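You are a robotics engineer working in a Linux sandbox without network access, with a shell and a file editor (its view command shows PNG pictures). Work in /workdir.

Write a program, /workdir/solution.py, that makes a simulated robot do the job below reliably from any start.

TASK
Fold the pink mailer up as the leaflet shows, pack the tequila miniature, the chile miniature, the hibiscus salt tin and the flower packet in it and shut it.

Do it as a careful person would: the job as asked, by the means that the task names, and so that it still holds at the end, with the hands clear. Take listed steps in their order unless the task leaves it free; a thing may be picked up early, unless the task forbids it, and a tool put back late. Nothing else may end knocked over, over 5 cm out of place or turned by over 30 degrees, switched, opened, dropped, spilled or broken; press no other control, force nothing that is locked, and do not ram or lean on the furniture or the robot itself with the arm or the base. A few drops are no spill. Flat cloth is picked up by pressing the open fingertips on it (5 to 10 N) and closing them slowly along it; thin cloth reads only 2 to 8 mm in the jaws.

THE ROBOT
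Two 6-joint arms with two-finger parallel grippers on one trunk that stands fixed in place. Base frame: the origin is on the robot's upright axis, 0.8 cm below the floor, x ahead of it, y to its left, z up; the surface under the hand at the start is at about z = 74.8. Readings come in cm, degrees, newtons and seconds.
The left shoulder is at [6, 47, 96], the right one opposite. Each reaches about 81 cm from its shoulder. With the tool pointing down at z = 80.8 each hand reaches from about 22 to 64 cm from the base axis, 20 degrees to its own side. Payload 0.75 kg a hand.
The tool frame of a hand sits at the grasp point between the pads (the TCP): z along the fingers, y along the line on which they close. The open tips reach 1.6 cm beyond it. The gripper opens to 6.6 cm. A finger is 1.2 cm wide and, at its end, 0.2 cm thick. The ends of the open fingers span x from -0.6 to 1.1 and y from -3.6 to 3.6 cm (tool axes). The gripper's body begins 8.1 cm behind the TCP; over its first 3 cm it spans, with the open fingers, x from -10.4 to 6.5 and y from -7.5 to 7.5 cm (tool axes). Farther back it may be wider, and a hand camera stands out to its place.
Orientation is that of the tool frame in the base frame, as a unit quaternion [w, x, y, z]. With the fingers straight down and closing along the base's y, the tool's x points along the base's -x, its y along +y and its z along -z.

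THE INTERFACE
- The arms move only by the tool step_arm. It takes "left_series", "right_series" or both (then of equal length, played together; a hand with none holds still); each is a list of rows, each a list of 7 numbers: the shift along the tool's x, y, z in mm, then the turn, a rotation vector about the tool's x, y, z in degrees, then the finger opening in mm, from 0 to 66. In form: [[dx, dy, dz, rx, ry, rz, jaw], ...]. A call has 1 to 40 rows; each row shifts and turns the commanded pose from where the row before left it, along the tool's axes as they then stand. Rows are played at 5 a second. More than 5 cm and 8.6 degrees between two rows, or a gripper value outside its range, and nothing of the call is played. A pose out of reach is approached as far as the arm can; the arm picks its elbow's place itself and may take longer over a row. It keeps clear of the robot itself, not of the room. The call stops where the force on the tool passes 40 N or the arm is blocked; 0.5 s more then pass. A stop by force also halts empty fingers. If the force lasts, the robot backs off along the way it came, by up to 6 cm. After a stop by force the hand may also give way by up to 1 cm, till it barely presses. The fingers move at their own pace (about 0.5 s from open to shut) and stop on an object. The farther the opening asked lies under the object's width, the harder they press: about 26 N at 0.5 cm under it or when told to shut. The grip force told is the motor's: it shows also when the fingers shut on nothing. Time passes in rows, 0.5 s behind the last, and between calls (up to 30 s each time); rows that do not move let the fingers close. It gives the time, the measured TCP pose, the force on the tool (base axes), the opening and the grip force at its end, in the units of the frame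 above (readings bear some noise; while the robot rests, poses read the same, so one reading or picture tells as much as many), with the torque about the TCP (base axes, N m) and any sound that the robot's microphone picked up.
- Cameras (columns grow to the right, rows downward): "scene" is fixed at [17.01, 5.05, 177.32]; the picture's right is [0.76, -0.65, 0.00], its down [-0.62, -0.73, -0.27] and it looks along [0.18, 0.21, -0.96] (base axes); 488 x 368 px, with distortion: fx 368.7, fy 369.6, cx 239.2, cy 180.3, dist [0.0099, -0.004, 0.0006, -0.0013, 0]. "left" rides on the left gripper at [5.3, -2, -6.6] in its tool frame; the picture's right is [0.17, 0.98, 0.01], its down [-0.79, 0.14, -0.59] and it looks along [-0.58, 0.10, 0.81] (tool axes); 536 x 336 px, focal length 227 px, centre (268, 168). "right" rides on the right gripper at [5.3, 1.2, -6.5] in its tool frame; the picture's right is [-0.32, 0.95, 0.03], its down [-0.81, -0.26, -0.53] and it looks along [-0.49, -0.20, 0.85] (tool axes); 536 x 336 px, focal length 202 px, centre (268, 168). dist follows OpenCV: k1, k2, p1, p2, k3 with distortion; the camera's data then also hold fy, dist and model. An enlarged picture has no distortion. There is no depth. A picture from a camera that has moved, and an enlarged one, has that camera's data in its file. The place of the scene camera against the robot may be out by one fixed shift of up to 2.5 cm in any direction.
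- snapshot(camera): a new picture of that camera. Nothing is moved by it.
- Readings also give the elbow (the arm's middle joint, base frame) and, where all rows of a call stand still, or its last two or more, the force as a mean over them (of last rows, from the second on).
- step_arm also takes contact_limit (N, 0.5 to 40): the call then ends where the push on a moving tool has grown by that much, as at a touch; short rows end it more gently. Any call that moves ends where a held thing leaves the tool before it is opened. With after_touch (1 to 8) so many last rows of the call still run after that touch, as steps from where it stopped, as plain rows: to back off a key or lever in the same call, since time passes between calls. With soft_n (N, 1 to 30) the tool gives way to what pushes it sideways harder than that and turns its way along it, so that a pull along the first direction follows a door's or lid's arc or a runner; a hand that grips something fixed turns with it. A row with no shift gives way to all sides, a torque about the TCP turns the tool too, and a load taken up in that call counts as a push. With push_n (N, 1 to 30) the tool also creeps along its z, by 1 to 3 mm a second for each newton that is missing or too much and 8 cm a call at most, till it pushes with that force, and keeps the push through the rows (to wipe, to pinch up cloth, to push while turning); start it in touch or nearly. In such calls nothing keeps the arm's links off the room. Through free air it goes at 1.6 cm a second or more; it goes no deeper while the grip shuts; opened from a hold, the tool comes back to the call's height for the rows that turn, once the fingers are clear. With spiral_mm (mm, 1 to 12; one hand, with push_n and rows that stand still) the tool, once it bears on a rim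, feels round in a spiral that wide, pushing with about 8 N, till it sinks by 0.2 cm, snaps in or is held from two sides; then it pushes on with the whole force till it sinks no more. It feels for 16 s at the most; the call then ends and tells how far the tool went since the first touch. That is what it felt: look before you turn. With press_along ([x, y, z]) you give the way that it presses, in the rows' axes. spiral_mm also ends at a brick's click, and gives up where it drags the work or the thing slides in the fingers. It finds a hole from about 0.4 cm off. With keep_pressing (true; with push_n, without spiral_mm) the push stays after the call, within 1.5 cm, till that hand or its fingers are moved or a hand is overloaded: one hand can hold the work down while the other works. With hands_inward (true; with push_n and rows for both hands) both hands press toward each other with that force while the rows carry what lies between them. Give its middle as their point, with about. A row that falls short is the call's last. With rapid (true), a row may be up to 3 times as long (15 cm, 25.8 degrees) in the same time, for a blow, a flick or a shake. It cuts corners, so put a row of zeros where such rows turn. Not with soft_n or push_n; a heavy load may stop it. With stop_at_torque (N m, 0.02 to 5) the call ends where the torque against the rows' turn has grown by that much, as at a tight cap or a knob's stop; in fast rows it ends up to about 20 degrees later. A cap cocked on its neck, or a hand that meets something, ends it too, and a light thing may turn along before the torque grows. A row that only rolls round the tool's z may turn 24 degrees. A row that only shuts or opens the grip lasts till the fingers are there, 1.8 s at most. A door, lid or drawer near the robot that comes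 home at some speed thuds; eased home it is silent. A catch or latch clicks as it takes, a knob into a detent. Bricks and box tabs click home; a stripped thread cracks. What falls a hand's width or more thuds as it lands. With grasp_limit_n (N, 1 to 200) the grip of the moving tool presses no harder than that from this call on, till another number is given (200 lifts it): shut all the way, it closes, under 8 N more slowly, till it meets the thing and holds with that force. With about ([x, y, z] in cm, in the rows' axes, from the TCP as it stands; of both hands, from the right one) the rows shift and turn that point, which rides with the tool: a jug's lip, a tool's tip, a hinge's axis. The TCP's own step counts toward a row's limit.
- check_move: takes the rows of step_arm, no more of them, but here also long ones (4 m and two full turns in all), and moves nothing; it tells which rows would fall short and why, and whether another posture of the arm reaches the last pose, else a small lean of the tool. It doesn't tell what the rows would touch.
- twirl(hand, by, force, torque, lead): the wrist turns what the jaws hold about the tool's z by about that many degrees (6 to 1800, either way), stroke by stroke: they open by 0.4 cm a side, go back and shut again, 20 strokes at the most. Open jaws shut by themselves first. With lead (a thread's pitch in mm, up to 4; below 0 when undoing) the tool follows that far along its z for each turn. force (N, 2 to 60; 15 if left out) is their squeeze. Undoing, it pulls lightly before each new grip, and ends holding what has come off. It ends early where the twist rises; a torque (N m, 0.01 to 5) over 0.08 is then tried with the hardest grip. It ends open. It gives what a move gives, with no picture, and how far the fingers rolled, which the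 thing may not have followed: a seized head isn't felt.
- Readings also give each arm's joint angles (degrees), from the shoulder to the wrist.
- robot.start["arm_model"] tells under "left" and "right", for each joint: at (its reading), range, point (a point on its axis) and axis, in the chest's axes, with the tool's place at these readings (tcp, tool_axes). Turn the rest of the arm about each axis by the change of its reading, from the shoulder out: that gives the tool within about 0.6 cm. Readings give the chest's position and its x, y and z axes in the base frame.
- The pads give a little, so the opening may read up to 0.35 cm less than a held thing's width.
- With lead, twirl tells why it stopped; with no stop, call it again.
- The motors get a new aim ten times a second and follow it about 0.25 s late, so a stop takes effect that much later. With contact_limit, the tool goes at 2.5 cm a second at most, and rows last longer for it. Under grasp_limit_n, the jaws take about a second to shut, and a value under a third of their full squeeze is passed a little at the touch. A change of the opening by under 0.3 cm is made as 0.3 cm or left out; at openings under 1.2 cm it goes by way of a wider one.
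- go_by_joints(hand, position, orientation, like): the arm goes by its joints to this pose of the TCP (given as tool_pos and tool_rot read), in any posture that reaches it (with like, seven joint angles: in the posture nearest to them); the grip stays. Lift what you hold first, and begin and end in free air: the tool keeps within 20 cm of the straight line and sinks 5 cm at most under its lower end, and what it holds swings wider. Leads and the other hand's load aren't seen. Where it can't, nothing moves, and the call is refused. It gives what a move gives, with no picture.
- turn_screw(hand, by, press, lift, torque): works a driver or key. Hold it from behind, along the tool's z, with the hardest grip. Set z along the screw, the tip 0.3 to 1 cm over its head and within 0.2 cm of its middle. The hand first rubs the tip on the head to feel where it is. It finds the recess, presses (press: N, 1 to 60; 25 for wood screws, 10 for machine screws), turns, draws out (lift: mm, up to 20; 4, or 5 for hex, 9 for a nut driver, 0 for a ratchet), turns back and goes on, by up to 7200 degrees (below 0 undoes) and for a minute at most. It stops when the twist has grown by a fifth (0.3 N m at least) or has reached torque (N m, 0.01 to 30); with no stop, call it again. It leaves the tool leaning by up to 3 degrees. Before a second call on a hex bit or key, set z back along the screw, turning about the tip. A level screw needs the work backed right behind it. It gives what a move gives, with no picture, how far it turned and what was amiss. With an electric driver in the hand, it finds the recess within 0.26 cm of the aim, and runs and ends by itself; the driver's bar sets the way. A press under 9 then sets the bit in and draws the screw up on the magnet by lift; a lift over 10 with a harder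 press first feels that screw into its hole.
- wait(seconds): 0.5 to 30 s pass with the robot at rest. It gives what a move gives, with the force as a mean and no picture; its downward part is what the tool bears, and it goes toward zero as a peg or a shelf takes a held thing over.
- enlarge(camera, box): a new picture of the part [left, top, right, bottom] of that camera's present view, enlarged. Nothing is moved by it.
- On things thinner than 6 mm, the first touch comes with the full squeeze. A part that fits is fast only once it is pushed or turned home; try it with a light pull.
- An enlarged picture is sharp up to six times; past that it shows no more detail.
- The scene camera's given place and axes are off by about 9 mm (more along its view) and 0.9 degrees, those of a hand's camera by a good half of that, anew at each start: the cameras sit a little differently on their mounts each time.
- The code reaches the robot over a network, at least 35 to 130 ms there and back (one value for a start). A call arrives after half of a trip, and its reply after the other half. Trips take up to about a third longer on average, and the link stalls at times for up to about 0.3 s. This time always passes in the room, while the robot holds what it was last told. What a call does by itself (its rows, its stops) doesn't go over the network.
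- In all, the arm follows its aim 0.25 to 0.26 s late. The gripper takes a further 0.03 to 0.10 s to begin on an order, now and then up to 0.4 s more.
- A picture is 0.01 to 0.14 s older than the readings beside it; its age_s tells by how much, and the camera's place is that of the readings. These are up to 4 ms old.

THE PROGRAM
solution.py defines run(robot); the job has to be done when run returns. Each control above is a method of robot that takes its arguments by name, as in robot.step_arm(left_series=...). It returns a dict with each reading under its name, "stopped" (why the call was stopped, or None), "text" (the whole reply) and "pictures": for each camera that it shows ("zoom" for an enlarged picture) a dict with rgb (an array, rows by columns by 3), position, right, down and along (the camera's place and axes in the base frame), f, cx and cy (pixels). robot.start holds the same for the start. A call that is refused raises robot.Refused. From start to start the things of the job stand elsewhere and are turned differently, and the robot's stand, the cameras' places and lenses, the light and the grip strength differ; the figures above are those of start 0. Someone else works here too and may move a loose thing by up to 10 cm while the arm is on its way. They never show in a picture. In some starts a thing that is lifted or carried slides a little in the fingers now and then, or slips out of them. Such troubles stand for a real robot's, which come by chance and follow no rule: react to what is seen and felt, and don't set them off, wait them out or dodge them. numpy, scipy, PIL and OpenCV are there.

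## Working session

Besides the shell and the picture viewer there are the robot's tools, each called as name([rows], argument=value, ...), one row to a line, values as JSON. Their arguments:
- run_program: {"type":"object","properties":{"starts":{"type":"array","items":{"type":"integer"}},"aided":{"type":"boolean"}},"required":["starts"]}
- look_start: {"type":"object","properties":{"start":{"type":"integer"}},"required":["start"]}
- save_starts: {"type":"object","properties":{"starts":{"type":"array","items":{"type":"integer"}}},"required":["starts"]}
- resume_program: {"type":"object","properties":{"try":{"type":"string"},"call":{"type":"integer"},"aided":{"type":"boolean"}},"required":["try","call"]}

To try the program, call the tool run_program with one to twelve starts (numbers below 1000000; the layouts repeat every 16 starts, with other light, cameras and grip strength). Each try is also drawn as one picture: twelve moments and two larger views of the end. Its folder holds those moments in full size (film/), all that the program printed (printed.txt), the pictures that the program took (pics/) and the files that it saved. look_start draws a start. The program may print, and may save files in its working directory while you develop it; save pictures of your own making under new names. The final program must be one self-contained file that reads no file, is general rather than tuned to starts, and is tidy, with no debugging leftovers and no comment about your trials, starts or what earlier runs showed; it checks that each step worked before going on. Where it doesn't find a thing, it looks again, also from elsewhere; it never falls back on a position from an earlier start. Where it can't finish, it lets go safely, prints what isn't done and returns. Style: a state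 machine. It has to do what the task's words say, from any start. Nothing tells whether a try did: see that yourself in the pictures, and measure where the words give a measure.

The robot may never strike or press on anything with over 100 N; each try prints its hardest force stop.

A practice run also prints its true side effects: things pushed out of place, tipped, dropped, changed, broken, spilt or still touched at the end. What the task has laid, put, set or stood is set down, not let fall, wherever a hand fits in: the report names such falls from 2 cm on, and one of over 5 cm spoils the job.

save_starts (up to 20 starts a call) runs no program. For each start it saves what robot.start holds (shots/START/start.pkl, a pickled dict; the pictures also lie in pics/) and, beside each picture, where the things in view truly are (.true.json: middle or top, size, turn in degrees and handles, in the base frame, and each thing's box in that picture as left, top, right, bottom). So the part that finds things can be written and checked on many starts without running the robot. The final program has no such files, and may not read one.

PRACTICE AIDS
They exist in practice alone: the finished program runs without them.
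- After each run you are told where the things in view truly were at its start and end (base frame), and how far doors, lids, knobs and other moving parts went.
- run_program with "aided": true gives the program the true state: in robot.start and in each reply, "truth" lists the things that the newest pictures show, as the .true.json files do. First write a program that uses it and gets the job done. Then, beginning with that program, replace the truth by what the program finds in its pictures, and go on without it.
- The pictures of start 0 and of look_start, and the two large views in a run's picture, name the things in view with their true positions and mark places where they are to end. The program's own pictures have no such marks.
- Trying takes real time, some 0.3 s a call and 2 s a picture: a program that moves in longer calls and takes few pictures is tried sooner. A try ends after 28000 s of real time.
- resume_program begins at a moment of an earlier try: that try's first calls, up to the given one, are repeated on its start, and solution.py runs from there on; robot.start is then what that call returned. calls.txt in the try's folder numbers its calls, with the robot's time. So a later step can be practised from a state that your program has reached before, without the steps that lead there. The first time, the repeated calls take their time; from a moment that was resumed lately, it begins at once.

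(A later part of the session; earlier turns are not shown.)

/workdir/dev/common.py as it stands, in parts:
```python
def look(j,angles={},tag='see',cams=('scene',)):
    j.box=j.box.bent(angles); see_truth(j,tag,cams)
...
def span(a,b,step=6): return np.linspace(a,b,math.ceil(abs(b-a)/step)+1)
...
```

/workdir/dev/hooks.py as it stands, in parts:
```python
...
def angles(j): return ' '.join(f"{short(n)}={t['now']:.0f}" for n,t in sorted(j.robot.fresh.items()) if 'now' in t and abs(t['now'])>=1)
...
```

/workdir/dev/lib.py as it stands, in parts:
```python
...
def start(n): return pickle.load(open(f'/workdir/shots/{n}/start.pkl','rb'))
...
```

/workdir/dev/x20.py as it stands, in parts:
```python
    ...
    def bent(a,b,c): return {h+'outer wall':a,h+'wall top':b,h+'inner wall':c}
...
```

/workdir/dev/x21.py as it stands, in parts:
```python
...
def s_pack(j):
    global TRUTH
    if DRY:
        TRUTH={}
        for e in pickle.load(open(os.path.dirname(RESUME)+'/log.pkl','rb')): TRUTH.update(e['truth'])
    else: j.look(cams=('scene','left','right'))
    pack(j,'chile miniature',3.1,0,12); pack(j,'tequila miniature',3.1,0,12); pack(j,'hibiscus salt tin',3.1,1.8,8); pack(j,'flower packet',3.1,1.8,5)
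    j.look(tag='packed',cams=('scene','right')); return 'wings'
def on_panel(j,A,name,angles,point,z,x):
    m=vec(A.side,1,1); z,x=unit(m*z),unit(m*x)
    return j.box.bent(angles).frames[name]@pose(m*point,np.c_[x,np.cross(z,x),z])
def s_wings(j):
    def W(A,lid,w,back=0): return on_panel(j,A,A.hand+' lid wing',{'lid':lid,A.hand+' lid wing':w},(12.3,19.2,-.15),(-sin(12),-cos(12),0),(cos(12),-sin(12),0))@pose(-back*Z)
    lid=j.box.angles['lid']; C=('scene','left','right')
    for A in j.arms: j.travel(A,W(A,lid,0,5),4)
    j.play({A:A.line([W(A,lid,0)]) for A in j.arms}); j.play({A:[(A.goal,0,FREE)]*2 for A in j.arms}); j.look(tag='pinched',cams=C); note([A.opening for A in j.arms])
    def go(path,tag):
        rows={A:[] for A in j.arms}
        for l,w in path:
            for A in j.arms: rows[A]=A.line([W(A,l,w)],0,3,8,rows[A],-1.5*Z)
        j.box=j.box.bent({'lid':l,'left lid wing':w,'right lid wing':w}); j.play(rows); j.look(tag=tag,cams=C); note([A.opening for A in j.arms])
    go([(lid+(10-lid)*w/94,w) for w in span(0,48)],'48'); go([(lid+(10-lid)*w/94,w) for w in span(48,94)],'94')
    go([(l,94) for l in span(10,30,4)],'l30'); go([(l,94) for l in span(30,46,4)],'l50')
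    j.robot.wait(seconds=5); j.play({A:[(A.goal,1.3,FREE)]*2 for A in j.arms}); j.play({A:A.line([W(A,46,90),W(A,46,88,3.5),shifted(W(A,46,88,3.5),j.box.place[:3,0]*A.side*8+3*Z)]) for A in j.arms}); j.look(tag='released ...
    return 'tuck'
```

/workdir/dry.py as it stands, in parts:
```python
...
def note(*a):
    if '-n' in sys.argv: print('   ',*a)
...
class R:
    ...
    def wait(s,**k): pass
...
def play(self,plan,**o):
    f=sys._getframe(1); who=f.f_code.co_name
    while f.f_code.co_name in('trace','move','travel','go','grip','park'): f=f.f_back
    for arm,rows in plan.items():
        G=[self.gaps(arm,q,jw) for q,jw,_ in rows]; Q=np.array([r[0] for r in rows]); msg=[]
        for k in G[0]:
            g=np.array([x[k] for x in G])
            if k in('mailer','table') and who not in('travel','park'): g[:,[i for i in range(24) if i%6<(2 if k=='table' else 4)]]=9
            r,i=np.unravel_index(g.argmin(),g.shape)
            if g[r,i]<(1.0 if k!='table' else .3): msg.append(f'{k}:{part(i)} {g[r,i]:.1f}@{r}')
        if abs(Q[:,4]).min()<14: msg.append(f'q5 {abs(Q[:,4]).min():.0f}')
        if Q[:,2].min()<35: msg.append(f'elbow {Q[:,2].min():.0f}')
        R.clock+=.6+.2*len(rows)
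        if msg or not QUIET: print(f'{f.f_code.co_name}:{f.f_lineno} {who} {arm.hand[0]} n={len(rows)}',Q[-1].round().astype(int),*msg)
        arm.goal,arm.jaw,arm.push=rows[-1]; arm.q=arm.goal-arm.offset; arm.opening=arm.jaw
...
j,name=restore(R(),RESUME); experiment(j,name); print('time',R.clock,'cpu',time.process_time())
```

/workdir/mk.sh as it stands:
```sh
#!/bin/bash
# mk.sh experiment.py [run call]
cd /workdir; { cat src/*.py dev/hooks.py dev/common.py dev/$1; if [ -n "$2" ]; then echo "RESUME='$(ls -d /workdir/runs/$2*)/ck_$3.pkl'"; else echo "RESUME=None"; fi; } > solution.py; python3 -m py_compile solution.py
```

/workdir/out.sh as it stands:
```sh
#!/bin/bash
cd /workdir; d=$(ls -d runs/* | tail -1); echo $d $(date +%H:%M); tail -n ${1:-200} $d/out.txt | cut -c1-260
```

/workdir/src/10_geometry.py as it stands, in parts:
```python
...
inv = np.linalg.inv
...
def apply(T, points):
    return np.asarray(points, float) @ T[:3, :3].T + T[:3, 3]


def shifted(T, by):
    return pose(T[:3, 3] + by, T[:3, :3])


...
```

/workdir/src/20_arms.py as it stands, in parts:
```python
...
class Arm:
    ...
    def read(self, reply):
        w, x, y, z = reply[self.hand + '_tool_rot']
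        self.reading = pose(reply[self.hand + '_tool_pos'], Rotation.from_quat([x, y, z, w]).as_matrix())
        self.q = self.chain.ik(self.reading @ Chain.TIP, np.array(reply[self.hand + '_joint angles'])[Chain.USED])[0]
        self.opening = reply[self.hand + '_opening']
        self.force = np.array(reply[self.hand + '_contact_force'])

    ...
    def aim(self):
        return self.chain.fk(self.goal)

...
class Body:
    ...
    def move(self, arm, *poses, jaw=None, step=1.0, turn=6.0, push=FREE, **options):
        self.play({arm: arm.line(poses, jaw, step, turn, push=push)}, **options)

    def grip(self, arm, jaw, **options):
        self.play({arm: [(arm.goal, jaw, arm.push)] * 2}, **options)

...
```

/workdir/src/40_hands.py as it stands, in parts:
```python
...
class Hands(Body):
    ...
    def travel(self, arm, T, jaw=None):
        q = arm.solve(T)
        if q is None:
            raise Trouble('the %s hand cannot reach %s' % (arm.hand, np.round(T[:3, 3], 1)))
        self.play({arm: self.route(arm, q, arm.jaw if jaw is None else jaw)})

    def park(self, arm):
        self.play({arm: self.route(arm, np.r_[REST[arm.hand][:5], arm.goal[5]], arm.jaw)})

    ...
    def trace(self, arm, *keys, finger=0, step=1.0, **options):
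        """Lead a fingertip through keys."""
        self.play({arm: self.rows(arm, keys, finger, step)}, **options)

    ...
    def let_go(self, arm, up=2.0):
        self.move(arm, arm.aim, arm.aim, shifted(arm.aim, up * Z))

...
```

resume_program(try="050_start9", call=375, aided=true)

```text
start 9: the program ran to its end; ended at 609 s after 16 calls; force stops 0; side effects: none; picture: runs/052_start9/film.png
truly, at the start (base frame, cm): pink mailer middle [31.8, 16.8, 74.4], turned -39.0 degrees; tequila miniature middle [22.1, 50.1, 75.2], turned 34.0 degrees; pink mailer inside top [32.1, 17.1, 74.5], turned -39.0 degrees; chile miniature middle [27.6, -9.7, 75.2], turned -47.0 degrees; hibiscus salt tin middle [40.2, 48.9, 75.1], turned 177.0 degrees; flower packet middle [42.7, -13.9, 75.2], turned -4.0 degrees; pink mailer front wall middle [26.2, 9.8, 74.4], turned to 0.0 degrees (shut 90.0, open 0.0); pink mailer right front ear middle [35.7, 2.3, 74.4], turned to -0.0 degrees (shut 90.0, open 0.0); pink mailer right outer wall middle [41.9, 8.7, 74.4], turned to -0.0 degrees (shut 90.0, open 0.0); pink mailer right wall top middle [44.5, 6.6, 74.4], turned to 0.0 degrees (shut 90.0, open 0.0); pink mailer left front ear middle [16.8, 17.5, 74.4], turned to -0.0 degrees (shut 90.0, open 0.0); pink mailer right inner wall middle [47.1, 4.5, 74.4], turned to 0.0 degrees (shut 90.0, open 0.0); pink mailer left lid wing middle [34.5, 37.5, 74.4], turned to 0.0 degrees (shut 90.0, open 0.0); pink mailer left back ear middle [27.9, 31.2, 74.4], turned to 0.0 degrees (shut 90.0, open 0.0); pink mailer left outer wall middle [21.8, 24.8, 74.4], turned to -0.0 degrees (shut 90.0, open 0.0); pink mailer back wall middle [37.4, 23.7, 74.4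], turned to -0.0 degrees (shut 90.0, open 0.0)
truly, at the end (base frame, cm): pink mailer middle [34.2, 8.8, 74.4], turned -91.0 degrees; tequila miniature middle [22.1, 50.1, 75.2], turned 34.0 degrees; pink mailer inside top [34.6, 8.8, 74.5], turned -91.0 degrees; chile miniature middle [25.4, -17.8, 75.2], turned -89.0 degrees; hibiscus salt tin middle [40.2, 48.9, 75.1], turned 177.0 degrees; flower packet middle [39.7, -20.7, 75.2], turned -3.0 degrees; pink mailer left front ear middle [31.0, 18.3, 77.3], turned to 89.5 degrees (shut 90.0, open 0.0); pink mailer left outer wall middle [34.3, 18.6, 77.4], turned to 89.6 degrees (shut 90.0, open 0.0); pink mailer left wall top middle [34.3, 18.3, 80.5], turned to 80.7 degrees (shut 90.0, open 0.0); pink mailer left inner wall middle [34.3, 17.9, 77.6], turned to 98.5 degrees (shut 90.0, open 0.0); pink mailer left back ear middle [37.6, 18.2, 77.3], turned to 89.5 degrees (shut 90.0, open 0.0); pink mailer left lid wing middle [40.9, 19.6, 86.3], turned to -0.9 degrees (shut 90.0, open 0.0); pink mailer right lid wing middle [40.6, -2.3, 86.3], turned to 0.6 degrees (shut 90.0, open 0.0); pink mailer right wall top middle [34.1, -0.8, 80.5], turned to 81.9 degrees (shut 90.0, open 0.0); pink mailer tuck flap middle [41.7, 8.7, 94.6], turned to -1.2 degrees (shut 90.0, open 0.0); pink mailer right outer wall middle [34.1, -1.1, 77.4], turned to 89.6 degrees (shut 90.0, open 0.0)
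truly, parts that move: pink mailer front wall turns from 90 (shut) to 0 (open) degrees: 0 at the start, 0 to 0 on the way, 0 at the end; pink mailer right front ear turns from 90 (shut) to 0 (open) degrees: -0 at the start, -0 to -0 on the way, -0 at the end; pink mailer right outer wall turns from 90 (shut) to 0 (open) degrees: -0 at the start, -0 to 89.6 on the way, 89.6 at the end; pink mailer right wall top turns from 90 (shut) to 0 (open) degrees: 0 at the start, 0 to 81.9 on the way, 81.9 at the end; pink mailer left front ear turns from 90 (shut) to 0 (open) degrees: -0 at the start, -0 to 89.5 on the way, 89.5 at the end; pink mailer right inner wall turns from 90 (shut) to 0 (open) degrees: 0 at the start, 0 to 0 on the way, 0 at the end; pink mailer left lid wing turns from 90 (shut) to 0 (open) degrees: 0 at the start, -0.9 to 0 on the way, -0.9 at the end; pink mailer left back ear turns from 90 (shut) to 0 (open) degrees: 0 at the start, 0 to 89.5 on the way, 89.5 at the end
```

```bash
cd /workdir && cat $(ls -d runs/* | tail -1)/out.txt | cut -c1-700
```

```text
[22.91 49.75 74.44] 123.66
{'stopped': None, 'text': "left hand would fall short: row 5, 6, 7, 8 (row 5: the arm would meet the robot's body; short by 0.9 cm and 0.0 degrees; no clear posture reaches the last pose from here; it does with the tool turned by [-7.0, 13.0, 3.0] degrees about the base axes)", 'left hand would fall short': "row 5, 6, 7, 8 (row 5: the arm would meet the robot's body; short by 0.9 cm and 0.0 degrees; no clear posture reaches the last pose from here; it does with the tool turned by [-7.0, 13.0, 3.0] degrees about the base axes)", 'truth': [{'name': 'pink mailer', 'centre': [34.2, 8.8, 74.4], 'size': [19.6, 11.8, 0.3], 'yaw': -91.0, 'tilt': 0, 'foot_top_z': [74.2, 74.5]},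 {'name': 'tequila mini
123.66 90 180 left hand would fall short: row 2, 3, 4, 5, 6, 7, 8 (row 2: the arm would meet the robot's body; short by 0.4 cm and 0.0 degrees; no clear posture reaches the last pose from here; it does with the tool turned by [4.0, 14.0, 0.0] degrees about the base axes)
123.66 100 180 left hand would fall short: row 2, 3, 4, 5, 6, 7, 8 (row 2: the arm would meet the robot's body; short by 2.1 cm and 0.0 degrees; no clear posture reaches the last pose from here; it does with the tool turned by [-14.0, 26.0, -6.0] degrees about the base axes)
123.66 110 180 left hand would fall short: row 2, 3, 4, 5, 6, 7, 8 (row 2: the arm would meet the robot's body; short by 3.4 cm and 1.0 degrees; no clear posture reaches the last pose from here; it does with the tool turned by [-13.0, 25.0, -11.0] degrees about the base axes)
303.66 80 180 left hand would fall short: row 2, 3, 4, 5, 6, 7, 8 (row 2: the arm would meet the robot's body; short by 2.5 cm and 0.0 degrees; no clear posture reaches the last pose from here; it does with the tool turned by [-14.0, 26.0, -6.0] degrees about the base axes)
303.66 90 180 left hand would fall short: row 2, 3, 4, 5, 6, 7, 8 (row 2: the arm would meet the robot's body; short by 0.6 cm and 0.0 degrees; no clear posture reaches the last pose from here; it does with the tool turned by [-14.0, 27.0, 0.0] degrees about the base axes)
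y 47 az 0 left hand would fall short: row 11, 12, 13, 14, 15 (row 11: the arm would meet the robot's body; short by 1.0 cm and 0.0 degrees; no clear posture reaches the last pose from here)
y 47 az -90 left hand would fall short: row 9, 10, 11, 12, 13, 14, 15 (row 9: the arm would meet the robot's body; short by 0.5 cm and 0.0 degrees; no clear posture reaches the last pose from here)
y 35 az 0 left hand would fall short: row 13, 14, 15 (row 13: the arm would meet the robot's body; short by 0.9 cm and 0.0 degrees; no clear posture reaches the last pose from here)
y 35 az -90 left hand would fall short: row 10, 11, 12, 13, 14, 15 (row 10: the arm would meet the robot's body; short by 1.0 cm and 0.0 degrees; no clear posture reaches the last pose from here)
y 20 az 0 left hand would fall short: row 13, 14, 15 (row 13: the arm would meet the robot's body; short by 0.7 cm and 0.0 degrees; no clear posture reaches the last pose from here)
y 20 az -90 left hand would fall short: row 10, 11, 12, 13, 14, 15 (row 10: the arm would meet the robot's body; short by 0.9 cm and 0.0 degrees; no clear posture reaches the last pose from here)
clock: 608.6
left_tool_pos: [22.73, 49.64, 82.44]
left_tool_rot: [-0.096, 0.51, 0.854, 0.042]
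left_contact_force: [1.5, -0.2, 3.4]
left_torque: [-0.05, 0.13, -0.03]
left_opening: 6.59
left_grasp_force: 0.0
left_joint angles: [2.3, -7.6, 0.0, 152.5, -14.0, 43.5, -48.5]
left_elbow: [8.02, 46.91, 126.51]
left hand out of reach, approached as far as the arm can: row 3 (row 3: the arm would meet the robot's body; short by 0.6 cm and 0.0 degrees)
right_tool_pos: [23.55, -23.24, 109.75]
right_tool_rot: [-0.074, 0.996, -0.056, 0.002]
right_contact_force: [3.4, 5.8, 4.4]
right_torque: [0.0, -0.04, -0.09]
right_opening: 3.04
right_grasp_force: 0.1
right_joint angles: [50.3, -16.5, 0.0, 100.6, 4.8, 88.8, -123.2]
right_elbow: [4.2, -49.12, 126.5]
left joints allow a turn about the tool's z of: [0.0, -220.0]
chest position: [-0.02, 0.0, 96.01]
chest axes: [[1.0, 0.0, 0.0], [0.0, 1.0, 0.0], [0.0, 0.0, 1.0]]
[379 609s] : l [-40.9 -12.4   6.3] e[0.3 0.2 6.1] r [31.9 -9.2 33.6] e[0.4 0.  0.3] | LBE=90 LFE=90 LIW=98 LOW=90 LWT=81 ROW=90 RWT=82 TF=-1 | [34.2, 8.8, 74.4] -91.0 0
=== x at call 379, 609s, cpu 1
```

```bash
cd /workdir && sed -i "s/pack(j,'tequila miniature',3.1,0,12); pack(j,'hibiscus salt tin',3.1,1.8,8)/pack(j,'hibiscus salt tin',3.1,0,8)/" dev/x21.py && ./mk.sh x21.py 050 375
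```

```text
(no output)
```

resume_program(try="050_start9", call=375, aided=true)

```text
start 9: the program ran to its end; ended at 736 s after 91 calls; force stops 0; side effects: none; picture: runs/053_start9/film.png
truly, at the start (base frame, cm): pink mailer middle [31.8, 16.8, 74.4], turned -39.0 degrees; tequila miniature middle [22.1, 50.1, 75.2], turned 34.0 degrees; pink mailer inside top [32.1, 17.1, 74.5], turned -39.0 degrees; chile miniature middle [27.6, -9.7, 75.2], turned -47.0 degrees; hibiscus salt tin middle [40.2, 48.9, 75.1], turned 177.0 degrees; flower packet middle [42.7, -13.9, 75.2], turned -4.0 degrees; pink mailer front wall middle [26.2, 9.8, 74.4], turned to 0.0 degrees (shut 90.0, open 0.0); pink mailer right front ear middle [35.7, 2.3, 74.4], turned to -0.0 degrees (shut 90.0, open 0.0); pink mailer right outer wall middle [41.9, 8.7, 74.4], turned to -0.0 degrees (shut 90.0, open 0.0); pink mailer right wall top middle [44.5, 6.6, 74.4], turned to 0.0 degrees (shut 90.0, open 0.0); pink mailer left front ear middle [16.8, 17.5, 74.4], turned to -0.0 degrees (shut 90.0, open 0.0); pink mailer right inner wall middle [47.1, 4.5, 74.4], turned to 0.0 degrees (shut 90.0, open 0.0); pink mailer left lid wing middle [34.5, 37.5, 74.4], turned to 0.0 degrees (shut 90.0, open 0.0); pink mailer left back ear middle [27.9, 31.2, 74.4], turned to 0.0 degrees (shut 90.0, open 0.0); pink mailer left outer wall middle [21.8, 24.8, 74.4], turned to -0.0 degrees (shut 90.0, open 0.0); pink mailer back wall middle [37.4, 23.7, 74.4], turned to -0.0 degrees (shut 90.0, open 0.0)
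truly, at the end (base frame, cm): pink mailer middle [34.2, 9.1, 74.4], turned -92.0 degrees; tequila miniature middle [22.1, 50.1, 75.2], turned 34.0 degrees; pink mailer inside top [34.6, 9.1, 74.5], turned -92.0 degrees; chile miniature middle [34.2, 6.0, 75.5], turned 89.0 degrees; hibiscus salt tin middle [34.5, 12.4, 75.4], turned -2.0 degrees; flower packet middle [33.8, 5.9, 77.4], turned -91.0 degrees; pink mailer right lid wing middle [35.6, -0.3, 85.2], turned to 72.0 degrees (shut 90.0, open 0.0); pink mailer left lid wing middle [36.1, 18.5, 85.2], turned to 72.7 degrees (shut 90.0, open 0.0); pink mailer right wall top middle [33.9, -0.4, 80.5], turned to 81.9 degrees (shut 90.0, open 0.0); pink mailer left wall top middle [34.4, 18.7, 80.5], turned to 80.7 degrees (shut 90.0, open 0.0); pink mailer right outer wall middle [33.9, -0.7, 77.4], turned to 89.6 degrees (shut 90.0, open 0.0); pink mailer right inner wall middle [33.9, 0.0, 77.6], turned to 97.4 degrees (shut 90.0, open 0.0); pink mailer left outer wall middle [34.4, 19.0, 77.4], turned to 89.6 degrees (shut 90.0, open 0.0); pink mailer left inner wall middle [34.4, 18.3, 77.6], turned to 98.5 degrees (shut 90.0, open 0.0); pink mailer tuck flap middle [35.0, 9.1, 93.7], turned to -1.1 degrees (shut 90.0, open 0.0); pink mailer lid middle [37.9, 9.0, 85.8], turned to 19.6 degrees (shut 90.0, open 0.0)
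truly, parts that move: pink mailer front wall turns from 90 (shut) to 0 (open) degrees: 0 at the start, 0 to 89.2 on the way, 89.2 at the end; pink mailer right front ear turns from 90 (shut) to 0 (open) degrees: -0 at the start, -0 to 89.5 on the way, 89.5 at the end; pink mailer right outer wall turns from 90 (shut) to 0 (open) degrees: -0 at the start, -0 to 89.6 on the way, 89.6 at the end; pink mailer right wall top turns from 90 (shut) to 0 (open) degrees: 0 at the start, 0 to 81.9 on the way, 81.9 at the end; pink mailer left front ear turns from 90 (shut) to 0 (open) degrees: -0 at the start, -0 to 89.5 on the way, 89.5 at the end; pink mailer right inner wall turns from 90 (shut) to 0 (open) degrees: 0 at the start, 0 to 97.4 on the way, 97.4 at the end; pink mailer left lid wing turns from 90 (shut) to 0 (open) degrees: 0 at the start, -0.9 to 93.7 on the way, 72.7 at the end; pink mailer left back ear turns from 90 (shut) to 0 (open) degrees: 0 at the start, 0 to 89.5 on the way, 89.5 at the end
```

```bash
cd /workdir && ./out.sh 16 | cut -c1-240; ./sheet.py last -18,-15,-12,-10,-9,-6,-4,-3 4 400
```

```text
runs/053_start9 04:31
flower packet 4.45
[433 702s] flower packet: l [-34.4  -0.9  30.7] e[ 0.4 -0.2  0.1] r [2.9 0.3 2.2] e[-0.2  0.  -0. ] | BW=89 FW=89 LIW=98 LOW=90 LWT=81 LID=-5 RFE=90 RIW=97 ROW=90 RWT=82 | [34.2, 8.8, 74.4] -91.0 0
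[437 708s] packed: l [-34.4  -0.9  30.7] e[ 0.4 -0.2  0.1] r [31.4 -9.4 33.8] e[-0.1 -0.1  0.5] | LBE=90 LFE=90 LIW=98 LOW=90 LWT=81 RFE=90 RIW=97 ROW=90 RWT=82 TF=-1 | [34.2, 8.8, 74.4] -91.0 0
=== wings at call 437, 708s, cpu 2
[444 716s] pinched: l [-12.2   6.6  13.4] e[ 0.1 -0.1  0.3] r [12.2  6.6 13.1] e[-0.1 -0.1  0. ] | LBE=90 LIW=98 LOW=90 LWT=81 LID=-5 RIW=97 ROW=90 RWT=82 TF=-1 | [34.1, 8.8, 74.4] -91.0 0
[0.2, 0.2]
[448 719s] 48: l [-11.1   3.   13.4] e[ 0.  -0.1  0.3] r [11.1  3.1 13.1] e[-0.   0.   0.1] | LBE=90 LIW=98 LLW=47 LOW=90 LWT=81 LID=1 RBE=90 RIW=97 RLW=47 ROW=90 RWT=82 TF=-1 | [34.0, 8.8, 74.4] -91.0 0
[0.2, 0.2]
[452 721s] 94: l [-8.6  1.1 12.8] e[-0.2 -0.2  0.3] r [ 8.5  1.3 12.6] e[ 0.1 -0.   0.1] | LIW=98 LLW=93 LOW=90 LWT=81 LID=8 RIW=97 RLW=94 ROW=90 RWT=82 TF=-1 | [33.9, 8.9, 74.4] -91.0 0
[0.2, 0.2]
[456 723s] l30: l [-8.5 -0.8 10.8] e[-0.1 -0.1  0.3] r [ 8.4 -0.5 10.7] e[-0.   0.1  0.2] | LIW=98 LLW=94 LOW=90 LWT=81 LID=28 RIW=97 RLW=94 ROW=90 RWT=82 TF=-1 | [34.0, 9.0, 74.4] -91.0 0
[0.2, 0.2]
[460 725s] l50: l [-8.5 -1.7  8.8] e[-0.1 -0.1  0.3] r [ 8.4 -1.5  8.7] e[-0.1  0.2  0.2] | LFE=90 LIW=98 LLW=94 LOW=90 LWT=81 LID=44 RIW=97 RLW=94 ROW=90 RWT=82 TF=-1 | [34.2, 9.1, 74.4] -91.0 0
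[0.2, 0.2]
[466 735s] released: l [-17.   -4.7  13.6] e[-0.2 -0.1  0.2] r [16.5 -4.7 13.6] e[-0.3 -0.1  0.2] | LFE=90 LIW=98 LLW=73 LOW=90 LWT=81 LID=20 RIW=97 RLW=72 ROW=90 RWT=82 TF=-1 | [34.2, 9.1, 74.4] -92.0 0
=== tuck at call 466, 735s, cpu 2
/workdir/runs/053_start9 32
```

View /workdir/v/a.png

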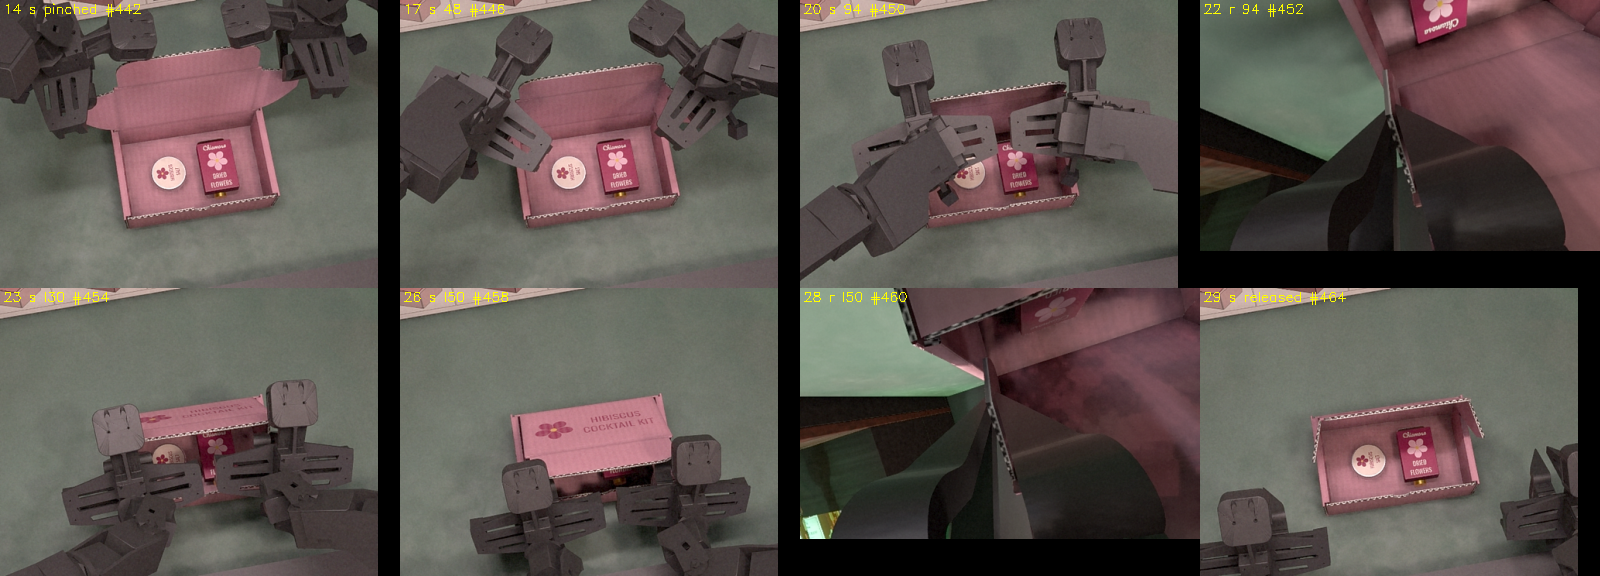

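```bash
cd /workdir && python3 - <<'E'
s=open('dev/x21.py').read()
s=s[:s.index("    go([(lid+(10-lid)*w/94,w) for w in span(0,48)]")]+'''    go([(lid+(10-lid)*w/94,w) for w in span(0,94)]+[(l,94) for l in span(10,46,4)]+[(48,90)],'l50')
    return 'tuck'
def s_tuck(j):
    L,R=j.arms; C=('scene','left','right')
    def off(A):
        j.move(A,A.aim); j.grip(A,1.3); T=shifted(A.aim,-3.5*A.aim[:3,2]); j.move(A,T,shifted(T,j.box.place[:3,0]*A.side*8+3*Z))
    def T(lid,t,back=0): return on_panel(j,L,'tuck flap',{'lid':lid,'tuck flap':t},(6.6+back,26.6,-.15),-X,Y)
    def go(path,tag):
        j.move(L,*[T(*p) for p in path],step=1.5); j.look(dict(zip(('lid','tuck flap'),path[-1])),tag,C); note(L.opening)
    off(L); j.look(tag='left off',cams=C); lid=j.box.angles['lid']
    j.travel(L,T(lid,0,5),4); j.move(L,T(lid,0)); j.grip(L,0); note(L.opening); off(R); j.look(tag='right off',cams=C)
    go([(l,0) for l in span(lid,72)],'72'); j.robot.wait(seconds=10)
    go([(np.interp(t,(0,40,100),(72,56,52)),t) for t in span(0,100)],'100'); j.robot.wait(seconds=10)
    j.grip(L,1); j.move(L,T(52,92),T(52,88,5)); j.look({'lid':47,'tuck flap':78},'free',C)
    return 'shut'
def s_shut(j):
    L,R=j.arms; C=('scene','right')
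    K=lambda y:(0,y,3.5,240,55,90,0)
    j.go(L,K(8.5)); j.trace(L,K(6.4))
    def P(lid,t,out=0):
        p=apply(inv(j.box.place)@j.box.bent({'lid':lid,'tuck flap':t}).frames['tuck flap'],(0,27,-.5-out)); return (*p,100,35,90,0)
    l0,t0=j.box.angles['lid'],j.box.angles['tuck flap']
    j.go(R,P(l0,t0,2))
    last=(l0,t0)
    for l,t in ((l0+2,100),(54,113),(62,113),(68,110)):
        j.trace(R,*[P(*p) for p in np.linspace(last,(l,t),5)],step=.5); last=(l,t); j.look({'lid':l,'tuck flap':t},f'{l:.0f} {t}',C)
    j.trace(R,P(68,110,1),P(62,105,2.5)); j.look(tag='let',cams=C)
    def Q(lid,out=0,F=0):
        p=apply(inv(j.box.place)@j.box.bent({'lid':lid}).frames['lid'],(0,22,-.5-out)); return (*p,100,70,0,5,0,0,-F)
    l0=j.box.angles['lid']; j.go(R,Q(l0,2)); j.trace(R,*[Q(l) for l in span(l0,90,3)],Q(90,0,6)); j.look({'lid':90,'tuck flap':90},'pressed',C); j.robot.wait(seconds=10); j.let_go(R); j.look(tag='up',cams=C)
    j.trace(L,K(8.5)); j.park(L); j.park(R); j.robot.wait(seconds=10); j.look(tag='end',cams=('scene','left','right'))
    return 'end'
'''
open('dev/x23.py','w').write(s)
E
./mk.sh x23.py 053 437; ./dry.py
```

```text
s_wings:886 travel l n=10 [ 29  19  89  14  73 -66]
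s_wings:886 travel r n=11 [ 45  39  55  13  81 -45]
s_wings:887 s_wings l n=5 [ 30  22  93  15  64 -66]
s_wings:887 s_wings r n=5 [ 46  42  60  13  74 -46]
s_wings:887 s_wings l n=2 [ 30  22  93  15  64 -66]
s_wings:887 s_wings r n=2 [ 46  42  60  13  74 -46]
s_wings:893 go l n=28 [ 73  24 130 -91  55 149] mailer:fing -1.3@20
s_wings:893 go r n=28 [ 80  44  87 -71  64 124] mailer:fing -1.3@20
== tuck
off:898 move l n=1 [ 73  24 130 -91  55 149]
off:898 grip l n=2 [ 73  24 130 -91  55 149]
off:898 move l n=13 [ 75   5 148 -88  55 148]
s_tuck:903 travel l n=34 [ 12  28 140 101  88 -36]
s_tuck:903 move l n=5 [ 23  29 137 111  85 -35]
s_tuck:903 grip l n=2 [ 23  29 137 111  85 -35]
off:898 move r n=1 [ 80  44  87 -71  64 124]
off:898 grip r n=2 [ 80  44  87 -71  64 124]
off:898 move r n=13 [ 82  26 110 -72  64 130] trunk:cam 0.9@1
s_tuck:904 move l n=9 [ 26  40 140 115  90 -71]
s_tuck:905 move l n=18 [  23   41  134  112   88 -146]
s_tuck:906 grip l n=2 [  23   41  134  112   88 -146]
s_tuck:906 move l n=8 [  12   40  138  101   89 -136]
== shut
s_shut:911 travel l n=20 [ 34  64  42  31  91 -31]
s_shut:911 trace l n=3 [ 36  59  52  31  86 -32]
s_shut:915 travel r n=49 [  85   45   70  -61   65 -167]
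s_shut:918 trace r n=9 [  83   48   70  -63   62 -164]
s_shut:918 trace r n=5 [  82   50   70  -64   61 -163] trunk:rail 0.2@4
s_shut:918 trace r n=5 [  83   51   70  -65   61 -161] trunk:rail -1.3@4
s_shut:918 trace r n=5 [  83   52   70  -65   60 -160] trunk:rail -1.7@2
s_shut:919 trace r n=4 [  86   50   71  -63   63 -160] trunk:rail -1.7@0
s_shut:922 travel r n=44 [ 70  54  40 -18  77  64] trunk:fing 0.2@0
s_shut:922 trace r n=11 [ 72  55  49 -19  68  69]
let_go:660 move r n=4 [ 72  54  48 -19  70  68]
s_shut:923 trace l n=3 [ 34  64  42  31  91 -31]
s_shut:923 park l n=18 [  8 -15 105   0  88 -31]
s_shut:923 park r n=16 [ 52 -15 100   0  88  68]
== end
time 100.40000000000002 cpu 1.84440178
```

```bash
cd /workdir && sed -i 's/return (\*p,100,35,90,0)/return (*p,125,45,0,0)/' dev/x23.py; ./mk.sh x23.py 053 437; ./dry.py -q
```

```text
s_wings:893 go l n=28 [ 73  24 130 -91  55 149] mailer:fing -1.3@20
s_wings:893 go r n=28 [ 80  44  87 -71  64 124] mailer:fing -1.3@20
== tuck
off:898 move r n=13 [ 82  26 110 -72  64 130] trunk:cam 0.9@1
== shut
s_shut:919 trace r n=4 [ 80  38  87 -60  36  90] trunk:cam 0.7@1
== end
time 86.0 cpu 1.60187624
```

resume_program(try="053_start9", call=437, aided=true)

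```text
start 9: the program ran to its end; ended at 777 s after 39 calls; force stops 0; side effects: kit box flap is still touched; picture: runs/054_start9/film.png
truly, at the start (base frame, cm): pink mailer middle [31.8, 16.8, 74.4], turned -39.0 degrees; tequila miniature middle [22.1, 50.1, 75.2], turned 34.0 degrees; pink mailer inside top [32.1, 17.1, 74.5], turned -39.0 degrees; chile miniature middle [27.6, -9.7, 75.2], turned -47.0 degrees; hibiscus salt tin middle [40.2, 48.9, 75.1], turned 177.0 degrees; flower packet middle [42.7, -13.9, 75.2], turned -4.0 degrees; pink mailer front wall middle [26.2, 9.8, 74.4], turned to 0.0 degrees (shut 90.0, open 0.0); pink mailer right front ear middle [35.7, 2.3, 74.4], turned to -0.0 degrees (shut 90.0, open 0.0); pink mailer right outer wall middle [41.9, 8.7, 74.4], turned to -0.0 degrees (shut 90.0, open 0.0); pink mailer right wall top middle [44.5, 6.6, 74.4], turned to 0.0 degrees (shut 90.0, open 0.0); pink mailer left front ear middle [16.8, 17.5, 74.4], turned to -0.0 degrees (shut 90.0, open 0.0); pink mailer right inner wall middle [47.1, 4.5, 74.4], turned to 0.0 degrees (shut 90.0, open 0.0); pink mailer left lid wing middle [34.5, 37.5, 74.4], turned to 0.0 degrees (shut 90.0, open 0.0); pink mailer left back ear middle [27.9, 31.2, 74.4], turned to 0.0 degrees (shut 90.0, open 0.0); pink mailer left outer wall middle [21.8, 24.8, 74.4], turned to -0.0 degrees (shut 90.0, open 0.0); pink mailer back wall middle [37.4, 23.7, 74.4], turned to -0.0 degrees (shut 90.0, open 0.0)
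truly, at the end (base frame, cm): pink mailer middle [48.3, 8.1, 80.7], turned -94.0 degrees; tequila miniature middle [22.1, 50.1, 75.2], turned 34.0 degrees; pink mailer inside top [48.3, 8.0, 81.1], turned -94.0 degrees; hibiscus salt tin middle [46.0, 9.6, 78.2], turned -71.0 degrees; flower packet middle [44.3, 4.5, 79.3], turned -94.0 degrees; pink mailer tuck flap middle [32.2, 8.9, 83.7], turned to 10.3 degrees (shut 90.0, open 0.0); pink mailer left lid wing middle [41.2, 16.9, 85.6], turned to 87.7 degrees (shut 90.0, open 0.0); pink mailer left wall top middle [43.5, 17.6, 84.5], turned to 80.7 degrees (shut 90.0, open 0.0); pink mailer lid middle [39.9, 8.0, 86.7], turned to 44.3 degrees (shut 90.0, open 0.0); pink mailer left inner wall middle [46.1, 17.2, 83.1], turned to 98.5 degrees (shut 90.0, open 0.0); pink mailer left outer wall middle [46.3, 17.9, 83.1], turned to 89.6 degrees (shut 90.0, open 0.0); pink mailer left back ear middle [47.8, 17.1, 85.9], turned to 89.5 degrees (shut 90.0, open 0.0); pink mailer right lid wing middle [39.9, -0.5, 83.6], turned to 87.7 degrees (shut 90.0, open 0.0); pink mailer front wall middle [43.0, 8.9, 76.7], turned to 89.3 degrees (shut 90.0, open 0.0); pink mailer right wall top middle [42.1, -1.3, 82.3], turned to 81.9 degrees (shut 90.0, open 0.0); pink mailer back wall middle [48.1, 7.3, 87.2], turned to 90.4 degrees (shut 90.0, open 0.0)
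truly, parts that move: pink mailer front wall turns from 90 (shut) to 0 (open) degrees: 0 at the start, 0 to 89.4 on the way, 89.3 at the end; pink mailer right front ear turns from 90 (shut) to 0 (open) degrees: -0 at the start, -0 to 89.5 on the way, 89.5 at the end; pink mailer right outer wall turns from 90 (shut) to 0 (open) degrees: -0 at the start, -0 to 89.6 on the way, 89.6 at the end; pink mailer right wall top turns from 90 (shut) to 0 (open) degrees: 0 at the start, 0 to 81.9 on the way, 81.9 at the end; pink mailer left front ear turns from 90 (shut) to 0 (open) degrees: -0 at the start, -0 to 89.5 on the way, 89.5 at the end; pink mailer right inner wall turns from 90 (shut) to 0 (open) degrees: 0 at the start, 0 to 97.4 on the way, 97.4 at the end; pink mailer left lid wing turns from 90 (shut) to 0 (open) degrees: 0 at the start, -0.9 to 89.7 on the way, 87.7 at the end; pink mailer left back ear turns from 90 (shut) to 0 (open) degrees: 0 at the start, 0 to 89.5 on the way, 89.5 at the end
```

```bash
cd /workdir && ./out.sh 26 | sed -E 's/ [LR](FE|BE|IW|OW|WT)=[0-9]+//g' | cut -c1-240; ./sheet.py last 'right off #,free #,54 113,68 110,let #,end #' 4 400
```

```text
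runs/054_start9 04:36
[468 748s] 72: l [-6.6 -8.1 10.5] e[-0.   0.1  0.4] r [16.6 -4.9 13.2] e[-0.3 -0.   0.2] | FW=89 LLW=88 LID=71 RLW=88 TF=2 | [34.2, 8.9, 74.4] -92.0 0
0.2
   >> 469 hardest press of base, trunk or arm so far: 37 N
   >> 470 hardest press of base, trunk or arm so far: 37 N
[473 763s] 100: l [-6.6 -5.  10. ] e[ 0.  -0.2  0. ] r [16.6 -4.7 13.2] e[-0.3 -0.   0.2] | FW=89 LLW=88 LID=44 RLW=88 TF=13 | [44.7, 8.4, 90.1] -92.0 93
0.2
   >> 474 hardest press of base, trunk or arm so far: 37 N
   >> 475 hardest press of base, trunk or arm so far: 37 N
   >> 476 hardest press of base, trunk or arm so far: 37 N
   >> 476 stopped in row 4 (left hand): the held thing left the tool; the commanded pose is now the measured one
Traceback (most recent call last):
  File "solution.py", line 799, in run
    robot.job=j; experiment(j,name)
                 ~~~~~~~~~~^^^^^^^^
  File "solution.py", line 859, in experiment
    name=globals()['s_'+name](j); keep(j,name)
  File "solution.py", line 906, in s_tuck
    j.grip(L,1); j.move(L,T(52,92),T(52,88,5)); j.look({'lid':47,'tuck flap':78},'free',C)
                 ~~~~~~^^^^^^^^^^^^^^^^^^^^^^^
  File "solution.py", line 277, in move
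    self.play({arm: arm.line(poses, jaw, step, turn, push=push)}, **options)
    ~~~~~~~~~^^^^^^^^^^^^^^^^^^^^^^^^^^^^^^^^^^^^^^^^^^^^^^^^^^^^^^^^^^^^^^^
  File "solution.py", line 274, in play
    raise Trouble(reply['stopped'])
<run_path>.Trouble: stopped in row 4 (left hand): the held thing left the tool; the commanded pose is now the measured one

/workdir/runs/054_start9 18
```

View /workdir/v/a.png

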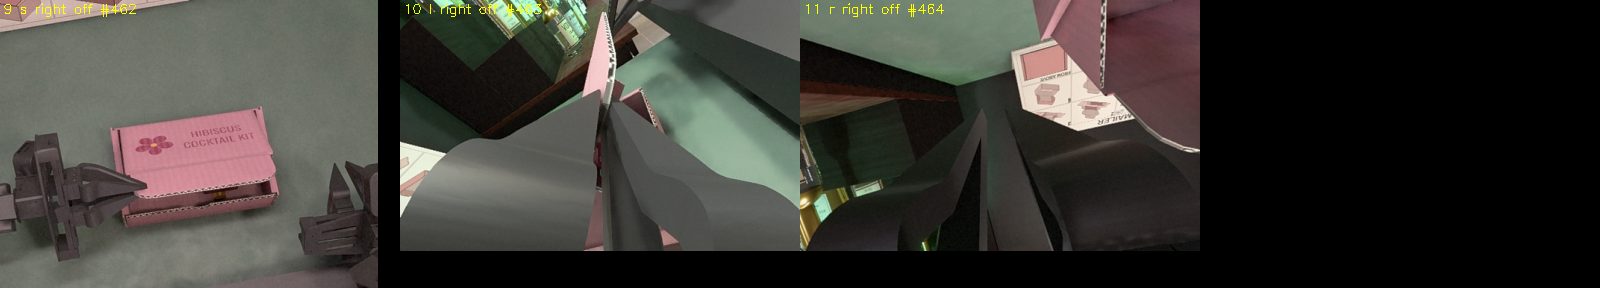

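```bash
cd /workdir && head -12 runs/054_start9/out.txt | sed -E 's/ [LR](FE|BE|IW|OW|WT)=[0-9]+//g' | cut -c1-240; ls runs/054_start9/film | head -20; ./sheet.py last 12,14,15,17 4 400
```

```text
[444 716s] pinched: l [-12.1   6.6  13.5] e[ 0.2 -0.1  0.4] r [12.2  6.6 13.2] e[-0.1 -0.2  0.1] | LID=-5 TF=-1 | [34.0, 8.8, 74.4] -91.0 0
[0.2, 0.2]
[448 723s] l50: l [-8.8 -1.8  8.6] e[-0.1 -0.1  0.4] r [ 8.7 -1.7  8.4] e[-0.   0.1  0.2] | LLW=90 LID=46 RLW=90 | [34.2, 8.9, 74.4] -91.0 0
[0.2, 0.2]
=== tuck at call 448, 723s, cpu 1
[454 728s] left off: l [-16.8  -5.   13.2] e[-0.2 -0.1  0.2] r [ 8.7 -1.8  8.4] e[-0.   0.1  0.2] | BW=91 FW=89 LLW=88 LID=46 RLW=89 TF=-1 | [34.2, 8.9, 74.4] -91.0 0
   >> 455 the left upper arm leant on something, up to 38 N
   >> 455 hardest press of base, trunk or arm so far: 37 N
   >> 456 hardest press of base, trunk or arm so far: 37 N
   >> 457 hardest press of base, trunk or arm so far: 37 N
   >> 458 hardest press of base, trunk or arm so far: 37 N
0.2
00_600s.png
01_600s.png
02_632s.png
03_632s.png
04_668s.png
05_668s.png
06_704s.png
07_704s.png
08_741s.png
09_741s.png
10_777s.png
11_777s.png
/workdir/runs/054_start9 18
```

View /workdir/v/a.png

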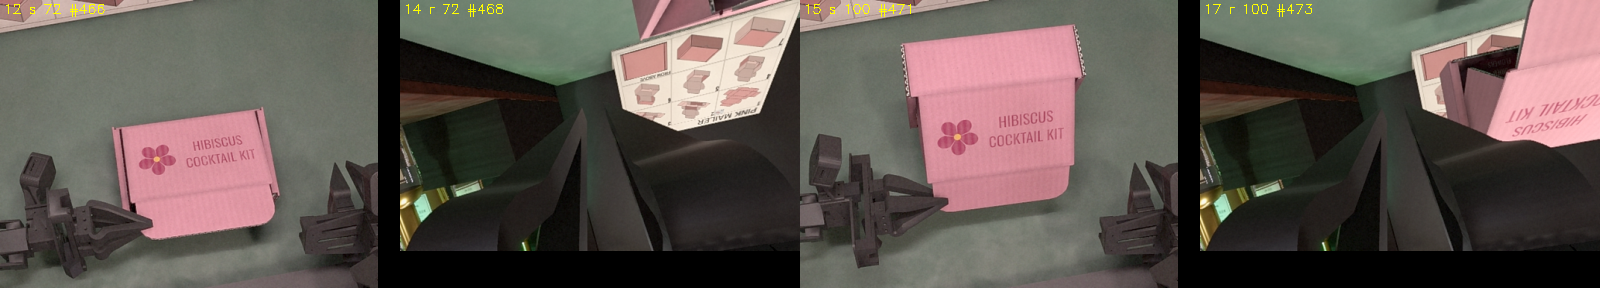

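```bash
cd /workdir && sed 's/        R.clock+=.6+.2\*len(rows)/        R.clock+=.6+.2*len(rows)\n        if who=="travel" and len(rows)==34: print(np.c_[Q,[arm.chain.fk(q)[:3,3] for q in Q],[arm.chain.links(q)[2][2] for q in Q],[arm.chain.links(q)[2][4] for q in Q]][::3].round())/' dry.py > /tmp/d.py; python3 /tmp/d.py -q | head -16; grep -n "upper arm\|leant\|hardest" runs/*/out.txt | grep -v "^runs/054" | head; python3 - <<'E'
import pickle,numpy as np
s=pickle.load(open('/workdir/shots/9/start.pkl','rb')); m=s['arm_model']['left']
for a,p,x in zip(m['at'],m['point'],m['axis']): print(a,p,x)
E
```

```text
s_wings:893 go l n=28 [ 73  24 130 -91  55 149] mailer:fing -1.3@20
s_wings:893 go r n=28 [ 80  44  87 -71  64 124] mailer:fing -1.3@20
== tuck
[[ 70.   4. 145. -83.  57. 138.  32.  27.  89.   9.  40. 126.  14.  25. 100.]
 [ 58.   0. 137. -66.  64. 111.  35.  33.  92.   9.  42. 126.  20.  25. 104.]
 [ 45.  -4. 129. -50.  70.  83.  36.  39.  94.   9.  44. 126.  26.  27. 109.]
 [ 33.  -7. 121. -33.  76.  55.  35.  42.  96.   8.  46. 127.  31.  31. 115.]
 [ 20. -11. 113. -17.  82.  28.  34.  43. 100.   6.  47. 127.  33.  37. 120.]
 [  8. -15. 105.   0.  88.   0.  34.  43. 105.   4.  47. 127.  34.  43. 127.]
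 [  9.  -8. 111.  17.  88.  -6.  32.  37. 100.   8.  47. 127.  37.  42. 120.]
 [  9.  -1. 117.  34.  88. -12.  29.  31.  96.  12.  46. 126.  38.  42. 113.]
 [ 10.   7. 123.  51.  88. -18.  27.  26.  95.  15.  45. 125.  38.  41. 106.]
 [ 11.  14. 129.  67.  88. -24.  27.  23.  94.  19.  45. 124.  37.  41. 100.]
 [ 12.  21. 134.  84.  88. -30.  28.  21.  93.  22.  44. 122.  34.  41.  95.]
 [ 12.  28. 140. 101.  88. -36.  30.  20.  90.  25.  43. 120.  31.  42.  90.]]
off:898 move r n=13 [ 82  26 110 -72  64 130] trunk:cam 0.9@1
18.82 [6.0, 47.0, -4.8] [0.0, 0.0, -1.0]
-9.83 [6.0, 47.0, 0.0] [0.3225, 0.9466, 0.0]
0.0 [6.0, 47.0, 0.0] [0.0, 0.0, 0.0]
104.47 [6.71, 46.76, 30.58] [0.3225, 0.9466, 0.0]
0.09 [25.58, 40.33, 28.96] [-0.9435, 0.3215, 0.0809]
86.59 [35.01, 37.11, 28.15] [0.3224, 0.9466, -0.0016]
18.72 [34.79, 37.17, 17.68] [0.0209, -0.0054, 0.9998]
```

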